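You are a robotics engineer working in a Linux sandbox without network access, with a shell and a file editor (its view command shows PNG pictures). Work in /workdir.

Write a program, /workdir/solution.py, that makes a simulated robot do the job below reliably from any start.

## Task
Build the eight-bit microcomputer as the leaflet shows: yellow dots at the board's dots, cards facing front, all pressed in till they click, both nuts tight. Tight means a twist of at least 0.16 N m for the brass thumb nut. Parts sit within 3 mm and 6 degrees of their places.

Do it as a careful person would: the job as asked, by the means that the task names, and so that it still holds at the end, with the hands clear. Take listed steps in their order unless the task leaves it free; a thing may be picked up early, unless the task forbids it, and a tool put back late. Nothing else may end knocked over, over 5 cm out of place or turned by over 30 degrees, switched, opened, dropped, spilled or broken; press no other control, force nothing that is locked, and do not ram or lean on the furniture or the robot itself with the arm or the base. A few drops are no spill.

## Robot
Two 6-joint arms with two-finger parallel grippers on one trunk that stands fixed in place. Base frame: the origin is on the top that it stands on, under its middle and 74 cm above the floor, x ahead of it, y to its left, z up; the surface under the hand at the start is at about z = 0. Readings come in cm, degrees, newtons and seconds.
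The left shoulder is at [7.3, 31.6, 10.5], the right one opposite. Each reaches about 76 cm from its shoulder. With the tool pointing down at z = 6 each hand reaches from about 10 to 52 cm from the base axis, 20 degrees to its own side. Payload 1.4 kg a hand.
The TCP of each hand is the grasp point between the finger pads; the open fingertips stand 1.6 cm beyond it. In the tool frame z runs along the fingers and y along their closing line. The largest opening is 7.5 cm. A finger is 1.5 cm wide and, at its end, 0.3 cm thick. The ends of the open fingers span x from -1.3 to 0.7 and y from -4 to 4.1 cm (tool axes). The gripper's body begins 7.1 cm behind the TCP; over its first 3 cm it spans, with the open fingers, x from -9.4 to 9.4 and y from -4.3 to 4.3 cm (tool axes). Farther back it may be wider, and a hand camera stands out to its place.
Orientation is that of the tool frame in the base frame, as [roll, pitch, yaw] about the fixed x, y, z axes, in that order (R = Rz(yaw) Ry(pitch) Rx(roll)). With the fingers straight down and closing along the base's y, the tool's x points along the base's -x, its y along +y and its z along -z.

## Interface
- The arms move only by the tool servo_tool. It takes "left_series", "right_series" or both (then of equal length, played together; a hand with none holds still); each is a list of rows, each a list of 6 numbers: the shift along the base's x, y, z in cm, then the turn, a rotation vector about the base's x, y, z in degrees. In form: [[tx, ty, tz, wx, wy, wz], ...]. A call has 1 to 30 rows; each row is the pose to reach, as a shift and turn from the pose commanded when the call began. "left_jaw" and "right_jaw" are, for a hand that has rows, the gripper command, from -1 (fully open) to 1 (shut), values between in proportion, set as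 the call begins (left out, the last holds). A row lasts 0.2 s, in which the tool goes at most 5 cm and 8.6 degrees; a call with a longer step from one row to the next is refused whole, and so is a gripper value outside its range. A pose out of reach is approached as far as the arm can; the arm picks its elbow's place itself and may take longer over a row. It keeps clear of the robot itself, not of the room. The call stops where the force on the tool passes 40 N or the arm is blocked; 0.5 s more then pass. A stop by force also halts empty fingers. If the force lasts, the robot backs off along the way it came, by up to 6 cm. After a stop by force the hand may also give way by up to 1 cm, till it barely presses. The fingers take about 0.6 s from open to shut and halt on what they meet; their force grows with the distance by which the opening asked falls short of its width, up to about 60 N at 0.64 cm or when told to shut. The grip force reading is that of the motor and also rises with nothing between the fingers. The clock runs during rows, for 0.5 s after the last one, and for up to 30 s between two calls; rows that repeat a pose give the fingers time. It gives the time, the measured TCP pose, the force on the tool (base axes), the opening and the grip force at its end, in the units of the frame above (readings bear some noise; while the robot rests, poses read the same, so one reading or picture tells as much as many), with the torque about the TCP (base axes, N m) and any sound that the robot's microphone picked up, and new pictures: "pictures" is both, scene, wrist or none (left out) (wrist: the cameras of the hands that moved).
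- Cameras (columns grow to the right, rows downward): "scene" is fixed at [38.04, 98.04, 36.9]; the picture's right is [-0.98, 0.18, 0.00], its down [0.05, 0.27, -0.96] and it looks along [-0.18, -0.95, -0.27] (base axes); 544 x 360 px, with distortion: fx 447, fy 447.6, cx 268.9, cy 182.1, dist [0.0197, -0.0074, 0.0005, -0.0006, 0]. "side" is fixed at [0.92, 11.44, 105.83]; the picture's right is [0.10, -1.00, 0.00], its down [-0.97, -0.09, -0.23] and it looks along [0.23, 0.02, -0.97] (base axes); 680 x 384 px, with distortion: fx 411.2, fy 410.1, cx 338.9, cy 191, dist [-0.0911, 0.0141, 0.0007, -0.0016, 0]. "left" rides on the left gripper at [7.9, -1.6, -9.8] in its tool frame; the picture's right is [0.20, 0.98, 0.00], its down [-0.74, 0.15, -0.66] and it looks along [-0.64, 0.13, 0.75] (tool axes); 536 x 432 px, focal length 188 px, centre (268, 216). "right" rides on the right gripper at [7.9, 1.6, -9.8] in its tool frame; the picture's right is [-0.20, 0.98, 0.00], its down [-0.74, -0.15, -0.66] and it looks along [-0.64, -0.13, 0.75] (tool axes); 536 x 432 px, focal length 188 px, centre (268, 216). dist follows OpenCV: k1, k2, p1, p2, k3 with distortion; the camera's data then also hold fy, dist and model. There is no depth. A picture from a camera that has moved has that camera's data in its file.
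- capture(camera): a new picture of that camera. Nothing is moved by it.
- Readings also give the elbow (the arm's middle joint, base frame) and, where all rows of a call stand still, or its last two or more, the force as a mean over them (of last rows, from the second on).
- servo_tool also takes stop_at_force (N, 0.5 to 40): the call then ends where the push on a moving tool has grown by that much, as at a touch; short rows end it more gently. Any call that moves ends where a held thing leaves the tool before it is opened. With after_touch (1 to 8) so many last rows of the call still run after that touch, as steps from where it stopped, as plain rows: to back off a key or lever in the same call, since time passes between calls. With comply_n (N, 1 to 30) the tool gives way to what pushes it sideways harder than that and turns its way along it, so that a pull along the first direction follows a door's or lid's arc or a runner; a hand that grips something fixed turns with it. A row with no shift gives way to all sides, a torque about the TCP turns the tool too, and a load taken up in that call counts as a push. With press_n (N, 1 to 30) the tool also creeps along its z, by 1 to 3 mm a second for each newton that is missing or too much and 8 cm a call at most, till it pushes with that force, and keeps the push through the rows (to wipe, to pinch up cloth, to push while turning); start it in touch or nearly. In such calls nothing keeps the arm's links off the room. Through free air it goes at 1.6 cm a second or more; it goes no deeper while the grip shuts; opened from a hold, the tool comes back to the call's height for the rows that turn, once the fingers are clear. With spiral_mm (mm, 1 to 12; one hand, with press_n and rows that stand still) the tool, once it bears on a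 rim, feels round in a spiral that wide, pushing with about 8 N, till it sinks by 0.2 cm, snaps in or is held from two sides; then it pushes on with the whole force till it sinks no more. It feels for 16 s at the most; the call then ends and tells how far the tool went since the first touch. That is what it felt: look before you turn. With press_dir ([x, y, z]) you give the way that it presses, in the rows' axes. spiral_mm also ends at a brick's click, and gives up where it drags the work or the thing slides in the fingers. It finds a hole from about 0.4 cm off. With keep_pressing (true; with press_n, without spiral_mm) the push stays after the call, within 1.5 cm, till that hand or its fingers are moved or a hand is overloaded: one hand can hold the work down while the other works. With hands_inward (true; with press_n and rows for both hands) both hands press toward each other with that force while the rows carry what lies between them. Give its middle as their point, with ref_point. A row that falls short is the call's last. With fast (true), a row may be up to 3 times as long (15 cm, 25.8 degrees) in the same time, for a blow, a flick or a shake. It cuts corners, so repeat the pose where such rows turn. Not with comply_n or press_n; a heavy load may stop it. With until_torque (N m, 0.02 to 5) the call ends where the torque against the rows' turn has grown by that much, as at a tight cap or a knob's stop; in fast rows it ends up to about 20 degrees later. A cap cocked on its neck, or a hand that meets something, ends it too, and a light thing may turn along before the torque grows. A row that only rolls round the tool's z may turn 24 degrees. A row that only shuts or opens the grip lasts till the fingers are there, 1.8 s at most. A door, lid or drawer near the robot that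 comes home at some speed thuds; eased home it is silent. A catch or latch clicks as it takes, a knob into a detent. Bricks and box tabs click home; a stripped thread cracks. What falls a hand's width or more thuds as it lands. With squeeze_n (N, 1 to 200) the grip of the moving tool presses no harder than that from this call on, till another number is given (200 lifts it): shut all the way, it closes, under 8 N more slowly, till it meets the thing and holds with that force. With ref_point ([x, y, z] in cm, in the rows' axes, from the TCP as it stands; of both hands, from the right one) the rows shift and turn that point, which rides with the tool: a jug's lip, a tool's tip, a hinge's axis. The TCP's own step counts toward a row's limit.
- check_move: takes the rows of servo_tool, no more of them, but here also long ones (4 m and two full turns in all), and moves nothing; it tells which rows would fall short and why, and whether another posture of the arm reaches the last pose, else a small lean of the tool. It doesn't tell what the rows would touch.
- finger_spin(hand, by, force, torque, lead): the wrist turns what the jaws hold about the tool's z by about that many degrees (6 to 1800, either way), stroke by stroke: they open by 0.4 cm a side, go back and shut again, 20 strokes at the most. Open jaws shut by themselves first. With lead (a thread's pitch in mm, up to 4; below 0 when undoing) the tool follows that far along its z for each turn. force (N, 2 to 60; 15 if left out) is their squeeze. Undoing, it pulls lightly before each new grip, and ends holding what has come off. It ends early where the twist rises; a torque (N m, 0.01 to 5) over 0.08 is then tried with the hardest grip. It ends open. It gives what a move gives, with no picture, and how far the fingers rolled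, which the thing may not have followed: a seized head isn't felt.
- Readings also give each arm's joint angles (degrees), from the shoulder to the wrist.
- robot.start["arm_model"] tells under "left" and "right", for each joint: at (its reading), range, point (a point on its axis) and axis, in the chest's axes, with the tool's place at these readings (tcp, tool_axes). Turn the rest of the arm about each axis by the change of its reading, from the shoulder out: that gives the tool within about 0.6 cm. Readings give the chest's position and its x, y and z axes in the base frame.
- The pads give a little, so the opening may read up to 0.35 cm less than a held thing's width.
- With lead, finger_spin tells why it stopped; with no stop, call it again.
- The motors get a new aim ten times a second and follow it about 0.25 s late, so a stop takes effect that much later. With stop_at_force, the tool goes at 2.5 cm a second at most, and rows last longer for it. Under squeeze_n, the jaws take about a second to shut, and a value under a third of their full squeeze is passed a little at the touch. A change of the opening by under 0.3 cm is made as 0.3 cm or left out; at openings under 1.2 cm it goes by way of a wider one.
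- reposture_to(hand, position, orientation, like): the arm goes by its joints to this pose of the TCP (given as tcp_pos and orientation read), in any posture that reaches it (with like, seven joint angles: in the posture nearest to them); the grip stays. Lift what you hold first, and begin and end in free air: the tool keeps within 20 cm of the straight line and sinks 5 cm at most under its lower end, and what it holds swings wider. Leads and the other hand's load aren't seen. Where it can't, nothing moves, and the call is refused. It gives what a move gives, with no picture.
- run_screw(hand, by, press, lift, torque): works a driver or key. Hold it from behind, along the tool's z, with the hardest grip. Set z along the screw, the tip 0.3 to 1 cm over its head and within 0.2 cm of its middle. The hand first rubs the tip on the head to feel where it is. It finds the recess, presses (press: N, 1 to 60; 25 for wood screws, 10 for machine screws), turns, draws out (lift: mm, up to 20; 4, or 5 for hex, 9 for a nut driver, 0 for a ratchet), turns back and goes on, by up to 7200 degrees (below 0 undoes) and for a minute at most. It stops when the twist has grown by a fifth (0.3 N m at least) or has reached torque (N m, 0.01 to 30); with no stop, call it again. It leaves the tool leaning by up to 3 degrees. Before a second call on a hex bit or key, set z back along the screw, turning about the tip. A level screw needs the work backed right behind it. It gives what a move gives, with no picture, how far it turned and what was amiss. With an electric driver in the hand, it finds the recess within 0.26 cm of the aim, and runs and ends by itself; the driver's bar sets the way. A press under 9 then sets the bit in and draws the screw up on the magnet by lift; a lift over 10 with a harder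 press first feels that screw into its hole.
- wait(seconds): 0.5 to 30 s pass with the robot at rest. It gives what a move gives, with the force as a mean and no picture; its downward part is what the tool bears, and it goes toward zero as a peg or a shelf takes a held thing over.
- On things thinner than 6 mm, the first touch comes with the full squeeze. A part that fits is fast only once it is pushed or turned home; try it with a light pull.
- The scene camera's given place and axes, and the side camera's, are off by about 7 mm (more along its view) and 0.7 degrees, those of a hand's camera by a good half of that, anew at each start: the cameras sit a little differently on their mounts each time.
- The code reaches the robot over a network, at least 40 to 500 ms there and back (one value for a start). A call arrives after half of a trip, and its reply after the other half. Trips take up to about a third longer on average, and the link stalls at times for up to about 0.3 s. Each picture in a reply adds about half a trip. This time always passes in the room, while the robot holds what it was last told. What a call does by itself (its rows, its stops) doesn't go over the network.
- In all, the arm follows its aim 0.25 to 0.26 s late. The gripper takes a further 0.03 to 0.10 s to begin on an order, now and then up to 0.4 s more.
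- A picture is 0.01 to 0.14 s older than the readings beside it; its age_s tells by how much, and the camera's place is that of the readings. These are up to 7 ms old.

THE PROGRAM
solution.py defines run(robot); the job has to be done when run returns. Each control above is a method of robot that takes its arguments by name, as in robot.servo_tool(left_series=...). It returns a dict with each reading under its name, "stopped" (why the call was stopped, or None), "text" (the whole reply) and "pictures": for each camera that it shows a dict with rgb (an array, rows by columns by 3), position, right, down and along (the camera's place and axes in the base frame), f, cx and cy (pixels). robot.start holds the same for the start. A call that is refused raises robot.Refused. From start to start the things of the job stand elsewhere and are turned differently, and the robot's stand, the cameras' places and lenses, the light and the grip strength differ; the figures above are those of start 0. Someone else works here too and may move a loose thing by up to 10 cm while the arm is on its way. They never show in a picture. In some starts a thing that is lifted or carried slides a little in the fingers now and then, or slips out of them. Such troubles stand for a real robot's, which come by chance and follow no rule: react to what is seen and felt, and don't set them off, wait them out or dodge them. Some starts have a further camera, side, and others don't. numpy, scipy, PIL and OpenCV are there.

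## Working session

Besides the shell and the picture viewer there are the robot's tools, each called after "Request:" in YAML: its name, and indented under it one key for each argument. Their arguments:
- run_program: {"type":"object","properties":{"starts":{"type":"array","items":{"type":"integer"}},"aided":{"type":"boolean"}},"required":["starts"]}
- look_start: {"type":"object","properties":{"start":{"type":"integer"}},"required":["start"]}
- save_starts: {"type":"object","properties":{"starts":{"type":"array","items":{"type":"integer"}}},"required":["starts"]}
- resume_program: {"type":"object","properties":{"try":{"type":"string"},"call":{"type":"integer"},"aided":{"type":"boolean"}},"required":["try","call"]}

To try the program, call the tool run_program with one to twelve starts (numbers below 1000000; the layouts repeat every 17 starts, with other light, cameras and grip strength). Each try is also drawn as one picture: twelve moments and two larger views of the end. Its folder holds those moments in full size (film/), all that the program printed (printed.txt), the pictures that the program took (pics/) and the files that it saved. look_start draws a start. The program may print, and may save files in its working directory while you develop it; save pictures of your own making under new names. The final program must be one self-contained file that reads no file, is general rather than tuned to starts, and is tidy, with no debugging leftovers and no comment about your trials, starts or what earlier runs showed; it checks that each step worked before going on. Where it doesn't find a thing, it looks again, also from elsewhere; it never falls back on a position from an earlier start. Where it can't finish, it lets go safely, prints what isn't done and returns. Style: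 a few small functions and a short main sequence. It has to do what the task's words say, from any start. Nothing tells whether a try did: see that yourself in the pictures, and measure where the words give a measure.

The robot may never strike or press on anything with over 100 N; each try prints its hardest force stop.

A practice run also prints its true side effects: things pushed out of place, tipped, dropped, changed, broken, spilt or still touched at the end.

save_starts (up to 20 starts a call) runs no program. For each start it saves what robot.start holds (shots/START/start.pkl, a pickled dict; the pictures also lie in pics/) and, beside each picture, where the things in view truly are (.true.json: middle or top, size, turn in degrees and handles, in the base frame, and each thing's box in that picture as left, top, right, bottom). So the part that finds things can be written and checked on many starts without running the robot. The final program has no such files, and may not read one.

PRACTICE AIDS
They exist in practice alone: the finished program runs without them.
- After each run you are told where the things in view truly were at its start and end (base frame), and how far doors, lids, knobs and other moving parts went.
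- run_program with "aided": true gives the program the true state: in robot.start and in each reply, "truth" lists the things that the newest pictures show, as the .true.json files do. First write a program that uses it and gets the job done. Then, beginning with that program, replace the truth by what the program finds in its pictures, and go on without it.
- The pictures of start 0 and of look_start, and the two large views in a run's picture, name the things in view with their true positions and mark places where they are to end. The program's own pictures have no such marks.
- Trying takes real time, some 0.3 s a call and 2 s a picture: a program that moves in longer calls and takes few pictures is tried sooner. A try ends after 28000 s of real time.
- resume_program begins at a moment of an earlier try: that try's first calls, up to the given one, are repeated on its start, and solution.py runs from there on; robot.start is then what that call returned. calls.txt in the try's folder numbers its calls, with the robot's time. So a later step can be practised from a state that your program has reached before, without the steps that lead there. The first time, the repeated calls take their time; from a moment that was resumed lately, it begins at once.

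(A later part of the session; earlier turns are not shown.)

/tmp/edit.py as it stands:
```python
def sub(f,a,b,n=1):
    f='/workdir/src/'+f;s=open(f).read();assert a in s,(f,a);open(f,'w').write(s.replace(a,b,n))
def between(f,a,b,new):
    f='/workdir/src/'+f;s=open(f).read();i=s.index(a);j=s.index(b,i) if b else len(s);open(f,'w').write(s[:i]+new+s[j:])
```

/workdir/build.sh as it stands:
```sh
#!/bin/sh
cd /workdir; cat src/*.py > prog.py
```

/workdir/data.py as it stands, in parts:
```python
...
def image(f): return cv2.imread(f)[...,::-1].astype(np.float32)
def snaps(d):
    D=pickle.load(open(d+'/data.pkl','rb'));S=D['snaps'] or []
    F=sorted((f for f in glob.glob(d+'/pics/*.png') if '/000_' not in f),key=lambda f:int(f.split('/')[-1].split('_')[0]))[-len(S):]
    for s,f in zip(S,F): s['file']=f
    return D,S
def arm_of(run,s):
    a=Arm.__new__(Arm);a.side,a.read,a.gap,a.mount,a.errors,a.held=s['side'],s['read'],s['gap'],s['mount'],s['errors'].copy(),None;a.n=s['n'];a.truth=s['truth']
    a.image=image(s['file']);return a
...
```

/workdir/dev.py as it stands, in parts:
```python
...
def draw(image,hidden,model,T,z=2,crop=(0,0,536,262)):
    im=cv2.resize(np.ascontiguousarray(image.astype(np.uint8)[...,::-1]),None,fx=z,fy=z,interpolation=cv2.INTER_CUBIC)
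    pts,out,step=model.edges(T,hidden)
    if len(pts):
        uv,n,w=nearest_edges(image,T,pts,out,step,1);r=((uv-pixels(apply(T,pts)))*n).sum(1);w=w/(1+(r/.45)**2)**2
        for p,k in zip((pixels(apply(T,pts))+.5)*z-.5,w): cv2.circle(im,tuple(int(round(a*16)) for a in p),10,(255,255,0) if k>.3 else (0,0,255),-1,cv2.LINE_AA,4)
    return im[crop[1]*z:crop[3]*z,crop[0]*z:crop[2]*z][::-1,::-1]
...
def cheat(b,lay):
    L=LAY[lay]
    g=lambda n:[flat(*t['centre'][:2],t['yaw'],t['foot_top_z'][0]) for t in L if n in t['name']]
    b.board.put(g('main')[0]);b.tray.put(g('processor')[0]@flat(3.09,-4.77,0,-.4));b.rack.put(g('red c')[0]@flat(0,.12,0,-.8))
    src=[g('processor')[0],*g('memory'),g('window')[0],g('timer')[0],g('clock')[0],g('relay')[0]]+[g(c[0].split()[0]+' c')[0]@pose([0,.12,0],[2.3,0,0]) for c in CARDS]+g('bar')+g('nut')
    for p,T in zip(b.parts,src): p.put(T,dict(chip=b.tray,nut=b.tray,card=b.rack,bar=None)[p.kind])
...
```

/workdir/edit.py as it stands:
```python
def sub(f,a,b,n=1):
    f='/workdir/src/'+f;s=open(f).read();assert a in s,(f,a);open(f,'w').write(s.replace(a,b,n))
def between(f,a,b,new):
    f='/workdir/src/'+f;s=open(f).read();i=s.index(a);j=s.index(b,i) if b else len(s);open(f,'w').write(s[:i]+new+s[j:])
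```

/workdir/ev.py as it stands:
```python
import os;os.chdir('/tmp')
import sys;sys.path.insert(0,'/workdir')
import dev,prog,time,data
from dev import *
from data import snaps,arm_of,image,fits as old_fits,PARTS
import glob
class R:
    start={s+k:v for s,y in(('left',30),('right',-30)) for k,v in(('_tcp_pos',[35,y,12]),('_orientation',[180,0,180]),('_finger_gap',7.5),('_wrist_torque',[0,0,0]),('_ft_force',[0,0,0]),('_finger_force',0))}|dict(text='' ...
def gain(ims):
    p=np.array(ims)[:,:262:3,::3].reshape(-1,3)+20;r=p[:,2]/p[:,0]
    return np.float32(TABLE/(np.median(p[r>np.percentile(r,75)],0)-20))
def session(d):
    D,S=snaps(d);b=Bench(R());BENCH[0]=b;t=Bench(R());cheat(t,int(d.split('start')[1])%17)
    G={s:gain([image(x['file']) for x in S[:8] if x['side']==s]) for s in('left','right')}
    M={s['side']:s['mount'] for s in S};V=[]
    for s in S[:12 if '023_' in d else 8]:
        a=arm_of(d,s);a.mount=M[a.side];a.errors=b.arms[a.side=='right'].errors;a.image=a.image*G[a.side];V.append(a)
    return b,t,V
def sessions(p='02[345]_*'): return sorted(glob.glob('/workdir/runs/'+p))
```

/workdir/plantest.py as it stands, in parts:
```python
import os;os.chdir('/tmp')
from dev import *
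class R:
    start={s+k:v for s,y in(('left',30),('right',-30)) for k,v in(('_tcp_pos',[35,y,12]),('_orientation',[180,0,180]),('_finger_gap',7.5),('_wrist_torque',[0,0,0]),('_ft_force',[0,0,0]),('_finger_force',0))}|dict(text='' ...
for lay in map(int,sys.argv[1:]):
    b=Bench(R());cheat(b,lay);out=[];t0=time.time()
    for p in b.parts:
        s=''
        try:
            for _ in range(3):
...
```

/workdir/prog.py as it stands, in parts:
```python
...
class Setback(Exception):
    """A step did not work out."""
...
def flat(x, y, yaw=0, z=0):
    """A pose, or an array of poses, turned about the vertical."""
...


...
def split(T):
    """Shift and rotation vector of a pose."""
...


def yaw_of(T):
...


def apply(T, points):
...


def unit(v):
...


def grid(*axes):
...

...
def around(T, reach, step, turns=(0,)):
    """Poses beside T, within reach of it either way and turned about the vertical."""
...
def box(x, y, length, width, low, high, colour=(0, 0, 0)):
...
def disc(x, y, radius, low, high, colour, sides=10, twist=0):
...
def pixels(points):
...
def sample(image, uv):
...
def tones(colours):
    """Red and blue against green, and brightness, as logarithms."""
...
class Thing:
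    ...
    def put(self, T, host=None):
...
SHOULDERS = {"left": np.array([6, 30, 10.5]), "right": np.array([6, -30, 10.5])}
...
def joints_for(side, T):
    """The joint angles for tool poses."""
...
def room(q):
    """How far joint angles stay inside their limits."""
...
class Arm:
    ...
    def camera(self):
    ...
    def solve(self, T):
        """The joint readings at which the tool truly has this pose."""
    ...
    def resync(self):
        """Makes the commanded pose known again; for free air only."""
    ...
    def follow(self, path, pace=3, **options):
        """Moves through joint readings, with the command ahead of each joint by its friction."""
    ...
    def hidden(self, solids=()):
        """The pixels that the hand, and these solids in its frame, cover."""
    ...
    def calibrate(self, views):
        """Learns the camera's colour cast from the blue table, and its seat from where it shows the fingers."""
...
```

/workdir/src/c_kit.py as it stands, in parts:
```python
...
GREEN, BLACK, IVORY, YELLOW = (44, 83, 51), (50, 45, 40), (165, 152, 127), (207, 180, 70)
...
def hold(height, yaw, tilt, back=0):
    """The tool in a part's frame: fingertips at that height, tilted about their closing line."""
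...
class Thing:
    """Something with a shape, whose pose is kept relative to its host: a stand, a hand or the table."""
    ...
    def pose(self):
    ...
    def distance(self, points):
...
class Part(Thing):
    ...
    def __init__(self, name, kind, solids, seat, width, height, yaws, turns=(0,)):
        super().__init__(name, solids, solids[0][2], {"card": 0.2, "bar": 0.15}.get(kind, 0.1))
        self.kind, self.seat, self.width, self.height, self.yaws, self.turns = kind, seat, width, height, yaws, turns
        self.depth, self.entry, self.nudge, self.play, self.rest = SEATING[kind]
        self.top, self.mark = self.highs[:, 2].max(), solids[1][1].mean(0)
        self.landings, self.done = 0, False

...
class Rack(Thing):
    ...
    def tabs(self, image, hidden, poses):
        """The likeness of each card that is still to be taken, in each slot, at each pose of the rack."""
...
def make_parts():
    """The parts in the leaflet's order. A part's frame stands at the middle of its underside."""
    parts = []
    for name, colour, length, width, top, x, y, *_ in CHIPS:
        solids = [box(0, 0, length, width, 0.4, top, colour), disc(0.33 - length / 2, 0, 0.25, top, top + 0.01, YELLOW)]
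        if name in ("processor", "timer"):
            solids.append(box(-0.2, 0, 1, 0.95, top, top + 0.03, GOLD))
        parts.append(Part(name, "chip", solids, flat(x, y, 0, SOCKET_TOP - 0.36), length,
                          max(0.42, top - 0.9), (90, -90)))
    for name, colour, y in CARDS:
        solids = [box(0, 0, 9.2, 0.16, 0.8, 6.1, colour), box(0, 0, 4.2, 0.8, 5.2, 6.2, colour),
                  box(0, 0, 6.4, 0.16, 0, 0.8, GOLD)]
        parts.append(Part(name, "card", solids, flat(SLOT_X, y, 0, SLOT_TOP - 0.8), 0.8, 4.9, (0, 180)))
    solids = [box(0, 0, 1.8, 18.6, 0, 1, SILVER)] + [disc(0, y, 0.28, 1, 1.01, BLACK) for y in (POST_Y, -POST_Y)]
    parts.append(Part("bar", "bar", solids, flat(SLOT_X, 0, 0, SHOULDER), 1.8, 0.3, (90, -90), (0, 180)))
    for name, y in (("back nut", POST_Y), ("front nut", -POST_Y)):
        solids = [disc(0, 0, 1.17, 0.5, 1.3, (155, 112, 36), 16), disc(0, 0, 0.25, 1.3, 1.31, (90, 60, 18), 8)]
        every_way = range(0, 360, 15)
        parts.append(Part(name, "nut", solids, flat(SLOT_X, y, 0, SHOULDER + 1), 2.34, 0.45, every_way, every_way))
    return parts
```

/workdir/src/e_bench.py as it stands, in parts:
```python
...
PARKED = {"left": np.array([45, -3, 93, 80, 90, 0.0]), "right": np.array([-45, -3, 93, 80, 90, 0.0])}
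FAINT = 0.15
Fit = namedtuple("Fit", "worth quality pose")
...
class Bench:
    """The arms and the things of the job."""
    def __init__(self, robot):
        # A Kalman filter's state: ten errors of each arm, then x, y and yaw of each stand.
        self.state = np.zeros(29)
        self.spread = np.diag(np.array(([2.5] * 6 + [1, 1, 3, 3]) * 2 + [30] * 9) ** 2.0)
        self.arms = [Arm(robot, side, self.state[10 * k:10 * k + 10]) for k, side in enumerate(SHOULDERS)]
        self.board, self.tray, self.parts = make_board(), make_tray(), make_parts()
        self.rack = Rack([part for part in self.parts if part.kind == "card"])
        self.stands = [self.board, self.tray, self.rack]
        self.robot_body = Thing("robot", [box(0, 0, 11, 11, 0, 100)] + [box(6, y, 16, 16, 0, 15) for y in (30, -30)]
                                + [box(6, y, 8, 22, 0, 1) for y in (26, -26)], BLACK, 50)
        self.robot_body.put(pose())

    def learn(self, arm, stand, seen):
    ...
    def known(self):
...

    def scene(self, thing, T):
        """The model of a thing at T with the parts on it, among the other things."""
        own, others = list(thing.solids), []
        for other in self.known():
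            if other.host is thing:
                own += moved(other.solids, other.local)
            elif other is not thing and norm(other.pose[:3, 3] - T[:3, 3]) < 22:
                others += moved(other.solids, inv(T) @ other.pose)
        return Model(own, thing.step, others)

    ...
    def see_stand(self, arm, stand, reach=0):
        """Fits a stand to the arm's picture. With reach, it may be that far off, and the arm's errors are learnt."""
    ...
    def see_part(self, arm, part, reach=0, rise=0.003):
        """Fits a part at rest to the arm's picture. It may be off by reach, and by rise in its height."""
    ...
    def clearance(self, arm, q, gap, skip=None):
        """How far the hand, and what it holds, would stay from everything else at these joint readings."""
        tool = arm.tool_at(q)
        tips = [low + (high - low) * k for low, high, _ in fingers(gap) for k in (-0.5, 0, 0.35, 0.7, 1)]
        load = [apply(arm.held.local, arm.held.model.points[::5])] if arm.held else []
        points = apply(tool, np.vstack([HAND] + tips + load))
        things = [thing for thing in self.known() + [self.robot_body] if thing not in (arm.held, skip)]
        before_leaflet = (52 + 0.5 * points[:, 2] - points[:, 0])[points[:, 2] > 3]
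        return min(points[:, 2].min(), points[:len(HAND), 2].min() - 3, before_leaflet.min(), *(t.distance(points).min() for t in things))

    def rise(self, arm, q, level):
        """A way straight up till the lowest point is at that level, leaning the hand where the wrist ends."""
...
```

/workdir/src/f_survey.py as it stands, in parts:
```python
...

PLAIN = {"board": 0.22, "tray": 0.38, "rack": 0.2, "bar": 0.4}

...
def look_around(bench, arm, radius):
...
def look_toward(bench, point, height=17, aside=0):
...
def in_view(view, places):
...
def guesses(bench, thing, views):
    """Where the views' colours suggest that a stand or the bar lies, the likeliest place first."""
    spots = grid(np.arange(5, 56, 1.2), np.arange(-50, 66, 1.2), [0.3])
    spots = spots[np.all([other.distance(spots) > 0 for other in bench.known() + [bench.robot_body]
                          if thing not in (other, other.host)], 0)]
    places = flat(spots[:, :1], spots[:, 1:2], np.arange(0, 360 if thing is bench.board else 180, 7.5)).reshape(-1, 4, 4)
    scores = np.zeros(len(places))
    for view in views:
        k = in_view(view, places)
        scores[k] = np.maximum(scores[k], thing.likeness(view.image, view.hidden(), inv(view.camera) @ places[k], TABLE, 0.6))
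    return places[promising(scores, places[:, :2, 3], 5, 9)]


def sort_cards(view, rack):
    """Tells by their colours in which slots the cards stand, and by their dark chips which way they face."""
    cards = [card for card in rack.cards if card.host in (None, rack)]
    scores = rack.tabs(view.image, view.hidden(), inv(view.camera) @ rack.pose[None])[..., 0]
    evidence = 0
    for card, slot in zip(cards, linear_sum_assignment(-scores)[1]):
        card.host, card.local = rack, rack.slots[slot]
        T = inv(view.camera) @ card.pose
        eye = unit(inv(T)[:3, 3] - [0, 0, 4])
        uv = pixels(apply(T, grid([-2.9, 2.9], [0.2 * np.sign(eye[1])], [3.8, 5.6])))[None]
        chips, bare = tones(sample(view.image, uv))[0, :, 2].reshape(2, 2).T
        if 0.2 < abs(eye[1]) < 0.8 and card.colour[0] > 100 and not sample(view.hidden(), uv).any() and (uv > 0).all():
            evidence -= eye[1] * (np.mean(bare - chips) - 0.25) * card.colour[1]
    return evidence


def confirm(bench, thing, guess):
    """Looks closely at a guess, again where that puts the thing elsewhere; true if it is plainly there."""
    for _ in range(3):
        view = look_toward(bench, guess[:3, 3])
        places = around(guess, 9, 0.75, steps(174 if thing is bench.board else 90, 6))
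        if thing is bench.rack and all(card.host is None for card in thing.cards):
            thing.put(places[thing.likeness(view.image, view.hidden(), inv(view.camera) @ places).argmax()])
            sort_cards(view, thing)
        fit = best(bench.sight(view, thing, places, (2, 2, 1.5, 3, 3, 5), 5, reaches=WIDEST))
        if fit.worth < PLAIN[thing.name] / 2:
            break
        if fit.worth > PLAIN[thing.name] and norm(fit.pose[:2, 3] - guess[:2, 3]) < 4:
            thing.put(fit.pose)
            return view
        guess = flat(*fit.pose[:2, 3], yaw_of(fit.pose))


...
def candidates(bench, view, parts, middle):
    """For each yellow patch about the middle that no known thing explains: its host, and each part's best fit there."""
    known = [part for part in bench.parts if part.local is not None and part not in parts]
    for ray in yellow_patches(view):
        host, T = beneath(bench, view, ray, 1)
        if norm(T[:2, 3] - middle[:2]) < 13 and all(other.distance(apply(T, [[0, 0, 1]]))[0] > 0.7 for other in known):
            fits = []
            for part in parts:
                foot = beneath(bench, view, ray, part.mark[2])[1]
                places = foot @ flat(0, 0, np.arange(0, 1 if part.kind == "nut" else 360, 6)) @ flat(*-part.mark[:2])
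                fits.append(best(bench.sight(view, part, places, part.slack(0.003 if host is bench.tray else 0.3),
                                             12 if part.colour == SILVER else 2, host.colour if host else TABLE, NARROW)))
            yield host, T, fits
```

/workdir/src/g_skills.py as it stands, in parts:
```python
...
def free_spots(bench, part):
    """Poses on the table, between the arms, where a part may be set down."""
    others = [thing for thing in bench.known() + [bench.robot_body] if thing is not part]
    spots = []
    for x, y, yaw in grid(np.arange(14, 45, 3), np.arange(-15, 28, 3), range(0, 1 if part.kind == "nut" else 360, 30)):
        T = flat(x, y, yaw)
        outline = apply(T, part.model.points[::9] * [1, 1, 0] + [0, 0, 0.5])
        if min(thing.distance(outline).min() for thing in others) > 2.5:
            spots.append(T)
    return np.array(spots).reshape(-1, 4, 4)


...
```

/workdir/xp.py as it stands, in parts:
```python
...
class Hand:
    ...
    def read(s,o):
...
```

```bash
cd /workdir && python - <<'E'
from edit import *
between('f_survey.py','def sort_cards','def confirm','''def sort_cards(view, rack):
    """Tells by their colours in which slots the cards stand."""
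    cards = [card for card in rack.cards if card.host in (None, rack)]
    scores = rack.tabs(view.image, view.hidden(), inv(view.camera) @ rack.pose[None])[..., 0]
    for card, slot in zip(cards, linear_sum_assignment(-scores)[1]):
        card.host, card.local = rack, rack.slots[slot]


def facing(view, card):
    """Evidence that a card's chips are on the side where they are thought to be; below 0 if they are on the other."""
    T = inv(view.camera) @ card.pose
    eye = unit(inv(T)[:3, 3] - [0, 0, 4])
    uv = pixels(apply(T, grid([-2.9, 2.9], [0.2 * np.sign(eye[1])], [3.8, 5.6])))[None]
    if not 0.35 < abs(eye[1]) < 0.8 or card.colour[0] < 100 or sample(view.hidden(), uv).any() or (uv < 0).any():
        return 0
    chips, bare = tones(sample(view.image, uv))[0].reshape(2, 2, 3).transpose(1, 0, 2)
    return -eye[1] * (norm(bare - chips, axis=1).mean() - 0.35)


''')
sub('f_survey.py','''                places = foot @ flat(0, 0, np.arange(0, 1 if part.kind == "nut" else 360, 6)) @ flat(*-part.mark[:2])''',
'''                places = around(foot, 1, 0.2, np.arange(0, 1 if part.kind == "nut" else 360, 9)) @ flat(*-part.mark[:2])''')
E
./build.sh; cat > t3.py <<'E'
from ev import *
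import sys
for d in sessions()[int(sys.argv[1])::2]:
    b,t,V=session(d)
    b.board.put(t.board.pose);b.tray.put(t.tray.pose);b.rack.put(t.rack.pose)
    for c,tc in zip(b.parts,t.parts):
        if c.kind=='card': c.host,c.local=b.rack,tc.local
    s=''
    for k,v in enumerate(V):
        b.rack.put(t.rack.pose)
        if in_view(v,b.rack.pose[None])[0] and b.see_stand(v,b.rack,5):
            e=[facing(v,c) for c in b.rack.cards]
            s+=' | %d q%.2f '%(k,LAST['q'])+' '.join('%+.2f'%x if x else '.' for x in (e[0],e[1],e[3]))
    print(d[-2:],s,flush=True)
E
export OMP_NUM_THREADS=1; (python t3.py 0 > /tmp/p0 2>&1 &  python t3.py 1 > /tmp/p1 2>&1; wait); cat /tmp/p0 /tmp/p1;  (python t1.py 0 > /tmp/o0 2>&1 &  python t1.py 1 > /tmp/o1 2>&1; wait); cat /tmp/o0 /tmp/o1 | grep -E "clock|\?|nut"; tail -1 /tmp/o0
```

```text
17  | 6 q0.36 +0.26 . +0.56 | 7 q0.15 +0.23 . +0.47 | 8 q0.22 +0.44 . +0.76 | 9 q0.16 . . +0.25
20  | 5 q0.03 -0.02 . +0.12 | 6 q0.28 . . . | 7 q0.05 . . . | 8 q0.10 +0.27 . .
23  | 5 q0.29 . . . | 6 q0.26 . . +0.27 | 7 q0.22 +0.40 . +0.54 | 8 q0.38 +0.38 . +0.64 | 9 q0.34 . . .
25  | 5 q0.39 +0.16 . +0.51 | 6 q0.18 +0.17 . +0.40 | 7 q0.27 . . +0.30 | 8 q0.36 +0.41 . +0.58 | 9 q0.32 . . +0.20
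29  | 5 q0.47 +0.53 +0.41 +1.19 | 6 q0.45 +0.41 . . | 7 q0.30 . . . | 8 q0.44 +0.51 . . | 9 q0.33 +0.23 . +0.53
34  | 6 q0.43 +0.24 . +0.53 | 7 q0.16 +0.32 . +0.50
36  | 5 q0.33 +0.09 . +0.23 | 6 q0.39 +0.17 . +0.48 | 7 q0.31 +0.23 . +0.60
38  | 5 q0.06 +0.16 . +0.62 | 6 q0.48 +0.50 +0.33 . | 7 q0.41 . +0.38 .
51  | 6 q0.44 +0.22 . +0.42 | 7 q0.37 +0.23 . +0.45
53  | 6 q0.40 . . +0.53 | 7 q0.34 +0.27 . +0.61
19  | 6 q0.31 . . +0.49 | 7 q0.31 +0.24 . +0.70 | 8 q0.18 +0.38 . . | 9 q0.28 . . +0.25
22  | 6 q0.35 . . . | 7 q0.33 . . +0.24 | 8 q0.23 +0.24 . +0.50 | 9 q0.30 . . .
24  | 7 q0.43 . . . | 8 q0.43 +0.28 . +0.51 | 9 q0.40 . . .
26  | 5 q0.36 +0.40 . +0.73 | 6 q0.36 . . +0.42 | 8 q0.39 +0.42 . . | 9 q0.14 . . +0.34
30  | 5 q0.37 +0.42 +0.42 +1.07 | 6 q0.40 . . . | 7 q0.24 . . . | 8 q0.38 +0.47 . +0.67 | 9 q0.33 . . +0.38
35  | 5 q0.20 . . . | 6 q0.31 . . . | 7 q0.08 . . +0.38
37  | 6 q0.17 . . . | 7 q0.35 . . .
39  | 6 q0.47 . . . | 7 q0.11 . . +0.28
52  | 6 q0.13 . . . | 7 q0.09 . . +0.35
54  | 5 q0.24 . . +0.46 | 6 q0.34 . . . | 7 q0.06 . . +0.28
   back nut  11   8  11   8  13   4  25*
   clock      9   7   9   6  37*  6   5 
   back nut  11   8  10   5  12   7  32*
   clock      7   5   7   5  26*  5   4 
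   back nut   7   3   5   5   8   4  29*
   back nut  14  13  12  10  13   7  16*
   clock     11  13  15   6  44* 10   7 
   back nut  11   9  12  10  15   8  24*
   clock      8   6   9   6  35*  6   6 
   back nut  10   5   7   7  11   4  34*
   back nut  17   7  14   9  13   6  33*
   processo   9?  7   9   5  13   5   4 
   back nut  11   5   9   9  13   6  35*
   back nut  16   9   9   9  15   5  31*
   clock     11   8  14   6  45*  9   7 
   back nut  12   9  11   8  14   6  30*
   back nut  12   7  10   9  14   5  29*
   clock     11   8  13   6  42* 15   5 
   back nut  14   6  10   9  12   8  36*
   back nut   9   8   8   8  13   4  25*
   clock      9   7  10   5  43*  5   4 
   back nut  11   8  14   6  15   5  29*
   back nut  17   7  11   9  12   5  27*
   back nut  14  11  14   9  14   5  37*
   back nut  15   8   9   9  11   5  27*
   clock     13   9  17   9  38* 11   6 
   back nut  15  10  10  12  12   6  31*
  4.2s
```

```bash
cd /workdir && cat > t4.py <<'E'
from ev import *
import sys
W=[]
old=prog.best
def spy(f):
    r=old(f);W.append(r);return r
prog.best=spy
for d in sessions('024_*')[int(sys.argv[1])::2]:
    b,t,V=session(d);D,S=snaps(d);S={s['n']:s for s in S};G={s:gain([image(x['file']) for x in list(S.values())[:8] if x['side']==s]) for s in('left','right')}
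    P={p.name:p for p in b.parts};F=D['fits'];res={}
    for f0,f in zip(F,F[1:]):
        if f['name'] not in P or f['host'] not in('tray',None) or f['n'] not in S or S[f['n']]['held']: continue
        a=arm_of(d,S[f['n']]);a.image=a.image*G[a.side];p=P[f['name']]
        for q in b.parts: q.host=q.local=None
        if f['host']=='tray':
            b.tray.put(a.camera@f0['T'])
            for n,L in f0['on'].items(): P[n].host,P[n].local=b.tray,L
        host=b.tray if f['host'] else None
        T=a.camera@f['T'];p.put(T@flat(.2,.2,3),host);b.see_part(a,p,1.2,.003 if host else .3);w=W[-1].worth;dd=norm(p.pose[:2,3]-T[:2,3])
        ws=[]
        for dy in(-2.4,2.4):
            p.put(T@(flat(dy*1.4,0) if p.kind=='bar' else flat(0,dy)),host);b.see_part(a,p,0,.003 if host else .3);ws.append(W[-1].worth)
        res.setdefault(p.name,[]).append('%2.0f%s/%2.0f'%(100*w,'!' if dd>.25 else '',100*max(ws)))
    for n,r in res.items(): print(d[-2:],'%-10s'%n[:10],' '.join(r[:7]),flush=True)
E
export OMP_NUM_THREADS=1; (python t4.py 0 > /tmp/p0 2>&1 &  python t4.py 1 > /tmp/p1 2>&1; wait); cat /tmp/p0 /tmp/p1 | sort -k2,2 -s
```

```text
34 back nut   36/ 4 27/ 5 28/ 8
36 back nut   38/ 3 30/ 4 21/ 7 21/ 5
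35 back nut   24/ 3 24/ 3 22/ 7
37 back nut   18/ 2 14!/ 3 12!/ 6
39 back nut   42/ 3 33/ 6 28/ 8 31/ 2 30/ 4 27/ 8 27/ 7
34 bar        37!/ 6 26!/ 4 27!/ 4 31!/ 5
36 bar        32/ 3 37!/ 2 25/ 4
35 bar        32/ 4 27/10 27/10 22/ 7
37 bar        35/ 7 23/ 7 23!/ 7 22/ 7
39 bar        36!/12 23!/11 26!/11 25!/ 9
34 clock      32/ 6 25/ 8 33/17 30/16
36 clock       0!/ 9
35 clock      19/ 6 14!/ 5 15!/ 4 14!/ 5
37 clock      31/ 8 27/ 6 24/ 6 27/ 6
39 clock      33/ 9 35/13 33/10 33/ 9
34 first memo 44/12 44/12 39/12 41/12
36 first memo 46/11 44/12 45/13 42/12
38 first memo 44/12  3!/11
35 first memo 30/ 7 29/ 7 25/ 7
37 first memo 43/ 9 41/ 8 34/ 5 32/10
39 first memo 37/10 38/ 9 35/ 9
34 front nut  22/ 4 22/ 4 23/ 7 20/ 6
36 front nut  31/ 4 32/ 5 22/ 6 27/ 7
35 front nut  42/ 6 36/ 6 34/ 6 32/ 5 29/ 6
37 front nut  37/ 4 25/ 6 24/ 8
39 front nut  32/ 2 27/ 5 29/ 6 30/ 6
34 processor  45/16 46/16 38/11
36 processor  39/15 43/16 38/14
38 processor  46/17 46/11 41/15
35 processor  30/16 32/15 26/12 28/ 8
37 processor  43/11 41/17 39/15 35/15
39 processor  26/15 33/16 35/12
34 relay      24/ 6 23/ 6 21/ 7
36 relay      25/ 6 26/ 6 22/ 8 26/ 7
35 relay      17/ 6 17/ 5 17/ 5
37 relay      23/ 6 22/ 6 21/ 6 22/ 6
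39 relay      38/ 3 32/ 3 33/ 3 31/ 3
34 second mem 54/ 0 54/ 2 37/ 4 43/ 3
36 second mem 51/ 0 46/ 1 38/ 2 38/ 2 41/ 2
38 second mem 49/ 0 47/ 4 35/ 4 35/ 5
35 second mem 36/ 1 35/ 2 31/ 2 31/ 2
37 second mem 45/ 5 45/ 6 42/ 5 40/ 6
39 second mem 53/ 3 51/ 4 38/ 4
34 timer      41/ 6 36/ 4 26/ 6 25/ 6
36 timer      47/ 7 43/ 4 36/ 5
35 timer      28/ 7 28/ 3 19/ 5 24/ 5
37 timer      37/ 3 35/ 5 24/ 6 27/ 6
39 timer      38/ 6 42/ 5 35/ 4
34 window chi 57/18 47/11 38/10 36/ 9
36 window chi 62/18 54/11 38/ 8 39/14
38 window chi 48/14 47/14 29/12 32/12
35 window chi 38/14 37/14 30/15 31/15
37 window chi 53/19 50/16 48/16
39 window chi 62/21 52/17 43/14
```

```bash
cd /workdir && cat > t5.py <<'E'
from ev import *
import sys
ims=[]
for st,name in (('35','clock'),('37','back nut'),('35','relay'),('39','bar')):
    d=sessions('024_start'+st)[0]
    b,t,V=session(d);D,S=snaps(d);S={s['n']:s for s in S};G={s:gain([image(x['file']) for x in list(S.values())[:8] if x['side']==s]) for s in('left','right')}
    P={p.name:p for p in b.parts};F=D['fits'];row=[]
    for f0,f in zip(F,F[1:]):
        if f['name']!=name or f['host'] not in('tray',None) or f['n'] not in S or S[f['n']]['held']: continue
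        a=arm_of(d,S[f['n']]);a.image=a.image*G[a.side];p=P[f['name']]
        for q in b.parts: q.host=q.local=None
        if f['host']=='tray':
            b.tray.put(a.camera@f0['T'])
            for n,L in f0['on'].items(): P[n].host,P[n].local=b.tray,L
        host=b.tray if f['host'] else None
        T=a.camera@f['T'];p.put(T@flat(.2,.2,3),host);b.see_part(a,p,1.2,.003 if host else .3)
        c=pixels(f['T'][:3,3]).astype(int);z=5 if name!='bar' else 1;r=40 if name!='bar' else 200
        im=draw(a.image.clip(0,255),a.hidden(),p.model,inv(a.camera)@p.pose,z=z,crop=(max(c[0]-r,0),max(c[1]-r*3//4,0),c[0]+r,c[1]+r*3//4))
        row.append(cv2.resize(np.ascontiguousarray(im),(400,300)))
        print(name,split(inv(T)@p.pose))
    ims.append(np.hstack(row[:3]))
cv2.imwrite('/tmp/m.png',np.vstack(ims))
E
python t5.py
```

```text
clock [-0.1  -0.01  0.    0.    0.    1.21]
clock [ 0.2  0.2 -0.   0.   0.   3. ]
clock [ 0.2  0.2 -0.   0.   0.   3. ]
clock [ 0.2  0.2 -0.   0.   0.   3. ]
back nut [-0.01 -0.    0.01 -0.    0.    3.  ]
back nut [ 0.2  0.2  0.  -0.  -0.   3. ]
back nut [ 0.2  0.2 -0.   0.   0.   3. ]
relay [ 0.    0.   -0.    0.05  0.03 -0.49]
relay [ 0.   -0.   -0.01  0.08  0.09 -1.1 ]
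relay [-0.    0.   -0.   -0.   -0.    0.57]
bar [-0.01  1.45 -0.12  0.    0.02  0.02]
bar [-0.    1.49  0.01  0.01  0.01  0.01]
bar [-0.    1.18 -0.    0.02 -0.02 -0.01]
bar [-0.    1.17 -0.01  0.01 -0.01 -0.01]
```

View /tmp/m.png

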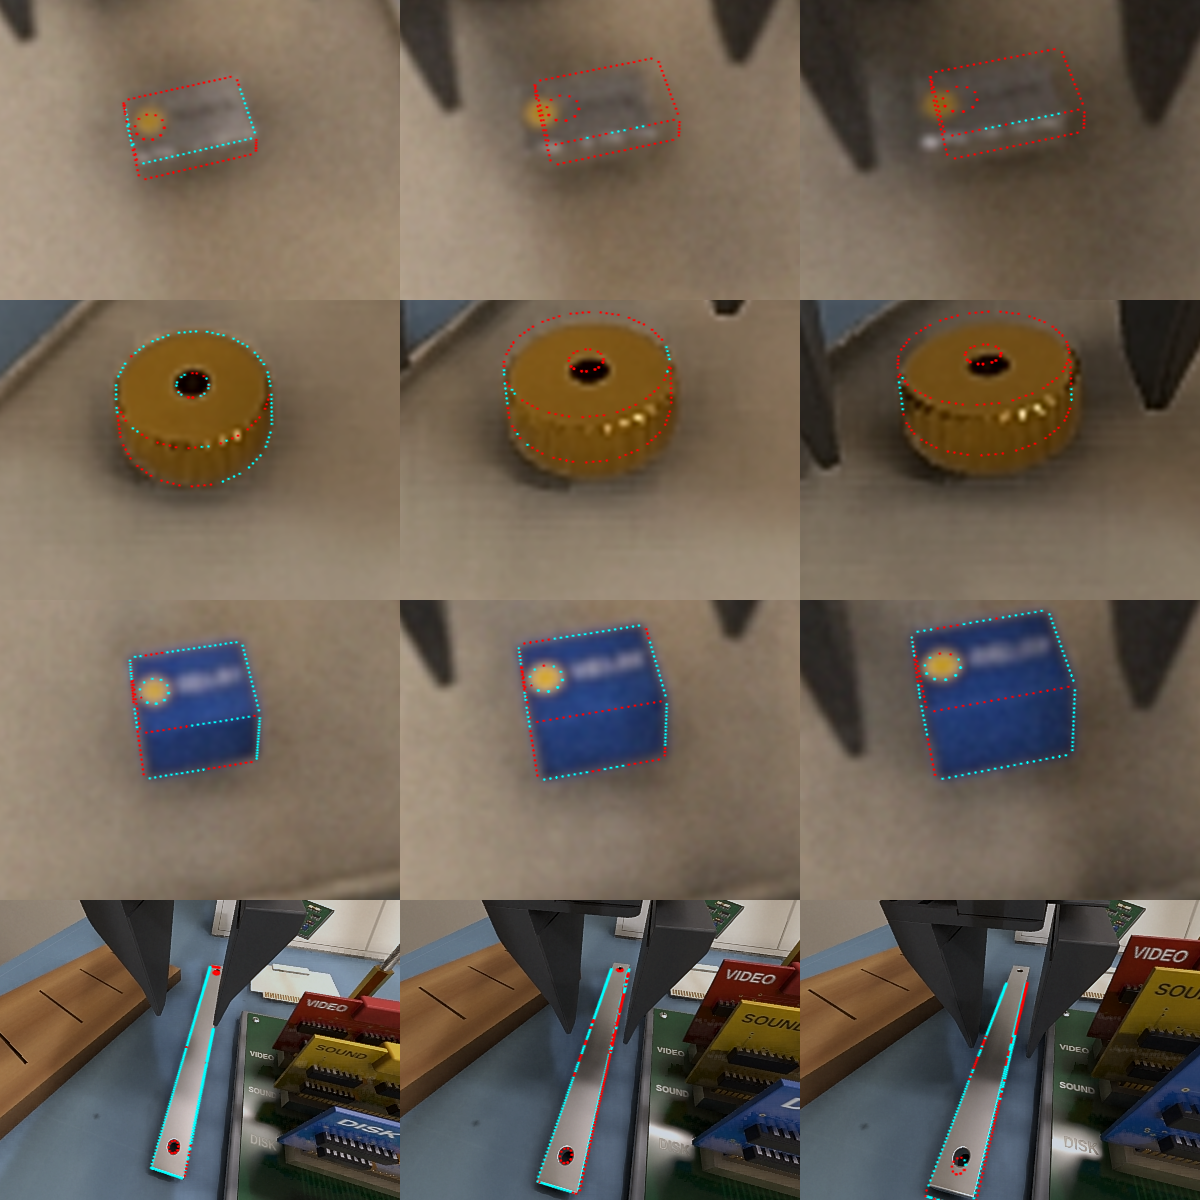

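```bash
cd /workdir && python - <<'E'
from edit import *
sub('c_kit.py','disc(0, 0, 0.25, 1.3, 1.31, (90, 60, 18), 8)]','disc(0, 0, 0.22, 1.3, 1.31, BLACK, 8)]')
sub('c_kit.py','{"card": 0.2, "bar": 0.15}.get(kind, 0.1)','{"chip": 0.1, "card": 0.2}.get(kind, 0.16)')
sub('e_bench.py','FAINT = 0.15','FAINT = 0.13')
sub('f_survey.py','PLAIN = {"board": 0.22, "tray": 0.38, "rack": 0.2, "bar": 0.4}','PLAIN = {"board": 0.22, "tray": 0.34, "rack": 0.17, "bar": 0.24}')
sub('f_survey.py','''            thing.put(fit.pose)
            return view
        guess = flat(*fit.pose[:2, 3], yaw_of(fit.pose))
''','''            thing.put(fit.pose if thing in bench.stands else guess)
            if thing in bench.stands:
                bench.see_stand(view, thing, 1)
            return view


def find(bench, thing, views=()):
    """Finds a stand or the bar: where it last was, else by the views, else by new views from farther out."""
    if thing.local is None or not confirm(bench, thing, thing.pose):
        for radius in (21, 32):
            if not views or radius > 21:
                views = [view for arm in bench.arms for view in look_around(bench, arm, radius)]
            if any(confirm(bench, thing, guess) for guess in guesses(bench, thing, views)):
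                return
        raise Setback("the %s is not to be seen" % thing.name)


def read_rack(bench, views):
    """Finds out which way the cards face and where each of them stands."""
    rack, evidence = bench.rack, 0
    for aside in (0, 20, -20, 35, -35):
        views = [view for view in views if in_view(view, rack.pose[None])[0]] + [look_toward(bench, rack.pose[:3, 3], 15, aside)]
        for view in views[::-1]:
            if bench.see_stand(view, rack, 3):
                if view is views[-1] and aside == 0:
                    sort_cards(view, rack)
                evidence += sum(facing(view, card) for card in rack.cards)
        if abs(evidence) > 0.4:
            break
        views = []
    if evidence < 0:
        rack.put(rack.pose @ flat(0, 0, 180))
        for card in rack.cards:
            card.local = pose(-2 * card.local[:3, 3] * [1, 1, 0]) @ card.local
''')
sub('f_survey.py','''        if fit.worth > PLAIN[thing.name] and norm(fit.pose[:2, 3] - guess[:2, 3]) < 4:
''','''        near = norm(fit.pose[:2, 3] - guess[:2, 3]) < 4
        guess = flat(*fit.pose[:2, 3], yaw_of(fit.pose))
        if fit.worth > PLAIN[thing.name] and near:
''')
s=open('src/f_survey.py').read().rstrip()+'''


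def find_loose(bench, parts, points):
    """Looks at these points till each of the chips and nuts is plainly seen at a patch of its own."""
    spots, worths, places = [], np.zeros((len(parts), 200)), {}
    for count, point in enumerate(points):
        view = look_toward(bench, point, 12)
        for stand in (bench.board, bench.tray):
            if stand.distance([point])[0] < 8:
                bench.see_stand(view, stand, 3)
        for host, T, fits in candidates(bench, view, parts, point):
            spots.append(T[:2, 3])
            column = np.argmax(norm(spots - T[:2, 3], axis=1) < 2.5)
            for row, fit in enumerate(fits):
                if fit.worth > worths[row, column]:
                    worths[row, column], places[row, column] = fit.worth, (host, inv(host.pose) @ fit.pose if host else fit.pose)
        chosen = list(zip(*linear_sum_assignment(-worths)))
        if min(worths[key] for key in chosen) > max(0.27 - 0.04 * count, FAINT):
            for part, key in zip(parts, chosen):
                part.host, part.local = places[key]
            return
    raise Setback("the %s is not to be seen" % parts[min(chosen, key=lambda key: worths[key])[0]].name)


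def survey(bench):
    views = []
    for arm in bench.arms:
        arm.resync()
        arm.follow(bench.rise(arm, arm.read, 15.5))
    for arm in bench.arms:
        own = look_around(bench, arm, 21)
        arm.calibrate(own)
        views += own
    for thing in bench.stands + [part for part in bench.parts if part.kind == "bar"]:
        find(bench, thing, views)
    read_rack(bench, views)
    find_loose(bench, [part for part in bench.parts if part.kind in ("chip", "nut")],
               apply(bench.tray.pose, [[0, -6, 0], [0, 6, 0], *grid([-4, 4], [-10, 0, 10], [0]), *grid([-14, 14], [-14, 14], [0])]))


'''
open('src/f_survey.py','w').write(s)
E
./build.sh; export OMP_NUM_THREADS=1; python plantest.py 7 0 3
```

```text
7 l5 l5 l5 l5 l5 l15 l5 | FAIL FAIL l15 l15 l15 | l5 l5(l0:222) l5(l0:222) 7s
0 l5 l15 l5 l5 r10 r15 r5>r5 | l5 l5 l5 l5 l5 | l5 l15(l10:168) l5(l0:222) 6s
3 r25 r10 r20 r5 r10 r5 r5>r5 | l5 FAIL l5 l5 l5 | l5 r20(l0:222) r5(r0:222) 7s
```

```bash
cd /workdir && export OMP_NUM_THREADS=1; (python plantest.py 1 2 4 5 6 8 9 > /tmp/p0 & python plantest.py 10 11 12 13 14 15 16 > /tmp/p1; wait); cat /tmp/p0 /tmp/p1; cat > t6.py <<'E'
from ev import *
for lay in (3,7):
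    b=Bench(R());cheat(b,lay);print('rack',split(b.rack.pose),'board',split(b.board.pose))
    for p in b.parts[:7]: p.put(b.board.pose@p.seat,b.board)
    for p in b.parts[7:9]:
        print(p.name,split(p.pose))
        a=b.arms[0]
        for yaw in p.yaws:
            for tilt in range(-45,46,10):
                g=hold(p.height,yaw,tilt)
                r1=min(room(joints_for('left',up(z)@p.pose@g)) for z in(0,2.5));r2=min(room(joints_for('left',up(z)@b.board.pose@p.seat@g)) for z in (0,2.3))
                if min(r1,r2)>-8:
                    c=lambda T:b.clearance(a,a.solve(up(.3)@T@g),p.width+1.2,p)
                    print('  ',yaw,tilt,'room %.0f %.0f clear %.1f %.1f'%(r1,r2,c(p.pose),c(b.board.pose@p.seat)),joints_for('left',p.pose@g).round())
        p.put(b.board.pose@p.seat,b.board)
E
python t6.py
```

```text
1 r5 r5 r5 r5 r5 r5 r5 | l5 l20 l5 l5 l5 | l5 r20(l5:222) r10(l0:222) 6s
2 l10 l15 l5 l5 r5 r15 r5 | l5 l5 l5 l5 l5 | FAIL l25(l5:222) l10(l0:222) 7s
4 l15 l20 l5 l5 r5 r10 r5 | l5 l5 l5 l5 l5 | l5 r5>l5(l0:222) l10(l0:222) 9s
5 r5 r5 l5 l5 r5 r5 l5 | l5 l5 l5 l5 FAIL | l5 l25(l0:222) l15(FAIL) 8s
6 l5 r5>l5 l15 l5 r5>l5>l5> l15 r15>l5>l5> | l5 l5 l5 l5 l5 | l5 r15(l0:222) l5(l0:222) 12s
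8 r10 r10 r5 r5 r5 r5 r10 | l5 l5 l5 l5 l5 | l5 r5>l5(l0:222) r25(l0:222) 9s
9 r5 r5 r5 r10 r5 r5 r5 | l10 l5 l5 l5 l5 | l15 r20(l15:138) r5(l0:222) 5s
10 l15 r5>l5 l5 l5 r5 r10 r10>l5 | l5 l10 l5 l5 l5 | l5 r5>l5(l5:222) l10(l0:222) 9s
11 l5 l5 l5 l5 l5 l5 l5 | l5 l5 l5 l5 l5 | l5 l5(l5:222) l5(l0:222) 5s
12 r5 r5 r5 r25>r5 r5 r5 r25>r10 | l15 l10 l10 l5 l5 | FAIL r20(l25:138) r5(r0:222) 9s
13 r5 r5 r5 r15 r5 r5 r15 | l15 l15 l10 l5 l5 | l15 r20(r25:126) r5(r0:222) 6s
14 r5>r5 r5>l5 r5>l5 r15>l5 r5>l5 r5>l5 r20>l15 | l10 FAIL l15 l15 l20 | FAIL r5(r0:222) r15(r20:138) 12s
15 l5 l5 l5 l15 l5 r5 l5 | l5 l5 l5 l5 l5 | l5 l15(l0:222) l5(l0:222) 7s
16 r5 r15 r5 FAIL r5 r5 r35>r5 | l5 l5 l5 l5 l5 | l5 r5(l0:222) r5(r0:222) 9s
rack [ 27.12  36.42   0.     0.     0.   -82.  ] board [ 35.2   3.7   0.    0.    0.  -10. ]
red card [ 27.12  36.42   0.8    1.89  -1.65 -81.99]
   0 -35 room -3 24 clear 1.9 1.0 [ 34.  -3. 121.  77. 122. 121.]
   0 -25 room 7 29 clear 1.9 1.0 [ 27.  -8. 124.  71. 114. 111.]
   0 -15 room 15 29 clear 1.9 1.0 [ 18. -12. 126.  67. 105. 101.]
   0 -5 room 18 19 clear 1.9 0.9 [ 10. -14. 128.  64.  95.  92.]
   0 5 room 20 9 clear 1.9 0.9 [  1. -13. 129.  62.  85.  83.]
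   0 15 room 20 -2 clear 1.9 0.9 [ -7.  -9. 129.  62.  75.  74.]
yellow card [ 18.82  35.22   0.8    1.89  -1.65 -81.99]
   0 -25 room -4 31 clear -0.1 0.7 [ 38. -25. 136.  81. 113. 122.]
   0 -15 room 6 28 clear -0.3 0.7 [ 25. -32. 138.  76. 105. 108.]
   0 -5 room 9 18 clear -0.4 0.7 [ 10. -35. 140.  73.  95.  92.]
   0 5 room 11 8 clear -0.2 0.7 [ -4. -33. 141.  71.  85.  78.]
   0 15 room 11 -3 clear 0.0 0.7 [-16. -28. 141.  71.  75.  65.]
rack [ 19.92  54.32   0.     0.     0.   -78.  ] board [31.  21.5  0.   0.   0.  14. ]
red card [ 19.92  54.32   0.8    1.93  -1.57 -77.99]
   0 15 room -6 7 clear 1.9 0.9 [ 46. -14. 133.  51.  79. 124.]
   0 25 room -1 1 clear 1.8 0.9 [ 39. -17. 139.  44.  69. 119.]
   0 35 room 4 -5 clear 1.8 1.0 [ 33. -17. 145.  36.  58. 114.]
   180 25 room -1 1 clear 1.8 -3.2 [ 73.  31.  87.  84. 104. -26.]
yellow card [ 11.72  52.62   0.8    1.93  -1.57 -77.99]
   180 15 room 8 -4 clear 1.9 -1.8 [ 85.  15. 104.  75.  97. -16.]
   180 25 room -0 6 clear 1.8 -1.7 [ 86.  24.  96.  83.  99. -14.]
```

```bash
cd /workdir && python - <<'E'
from edit import *
sub('e_bench.py','''        self.robot_body = Thing("robot", [box(0, 0, 11, 11, 0, 100)] + [box(6, y, 16, 16, 0, 15) for y in (30, -30)]
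                                + [box(6, y, 8, 22, 0, 1) for y in (26, -26)], BLACK, 50)
        self.robot_body.put(pose())
''','')
sub('e_bench.py','''    def scene(self, thing, T):''','''    def distance(self, points, skip=()):
        """How far points are from the robot's post and shoulders and from all known things but these."""
        shoulders = [np.maximum(norm(points[:, :2] - at[:2], axis=1) - 8, points[:, 2] - 15) for at in SHOULDERS.values()]
        things = [thing.distance(points) for thing in self.known() if thing not in skip]
        return np.min([norm(points[:, :2], axis=1) - 5.5] + shoulders + things, 0)

    def scene(self, thing, T):''')
sub('e_bench.py','''        things = [thing for thing in self.known() + [self.robot_body] if thing not in (arm.held, skip)]
''','')
sub('e_bench.py','''before_leaflet.min(), *(t.distance(points).min() for t in things))''','''before_leaflet.min(),
                   self.distance(points, (arm.held, skip)).min())''')
sub('f_survey.py','''    spots = spots[np.all([other.distance(spots) > 0 for other in bench.known() + [bench.robot_body]
                          if thing not in (other, other.host)], 0)]
''','''    spots = spots[bench.distance(spots, [thing] + [part for part in bench.parts if part.host is thing]) > 0]
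''')
sub('g_skills.py','''    others = [thing for thing in bench.known() + [bench.robot_body] if thing is not part]
''','')
sub('g_skills.py','''        if min(thing.distance(outline).min() for thing in others) > 2.5:''','''        if bench.distance(outline, [part]).min() > 2.5:''')
E
./build.sh; export OMP_NUM_THREADS=1; (python plantest.py 2 3 5 6 > /tmp/p0 & python plantest.py  12 14 16 > /tmp/p1; wait); cat /tmp/p0 /tmp/p1
```

```text
2 l10 l15 l5 l5 r5 r15 r5 | l5 l5 l5 l5 l5 | l25>l15 l25(l5:222) l10(l0:222) 7s
3 r25 r10 r20 r5 r10 r5 r5 | l5 l5 l5 l5 l5 | l5 r20(l0:222) r5(r0:222) 6s
5 r5 r5 l5 l5 r5 r5 l5 | l5 l5 l5 l5 FAIL | l5 l25(l0:222) l15(l0:204) 7s
6 l5 r5>l5 l5 l5 r5>l5>l5> l15 r5>l5>l5> | l5 l5 l5 l5 l5 | l5 r15(l0:222) l5(l0:222) 11s
12 r5 r5 r5 r25>r5 r5 r5 r25>r5 | l15 l10 l10 l5 l5 | FAIL r20(l25:138) r5(r0:222) 9s
14 r5>l5 r5>l5 r5>l5 r10>l5 r5>l5 r5>l5 r15>l15 | l10 l10 l15 l15 l20 | FAIL r5(r0:222) r15(r20:138) 12s
16 r5 r15 r5 FAIL r5 r5 r35>r5 | l5 l5 l5 l5 l5 | l5 r5(l0:222) r5(r0:222) 9s
```

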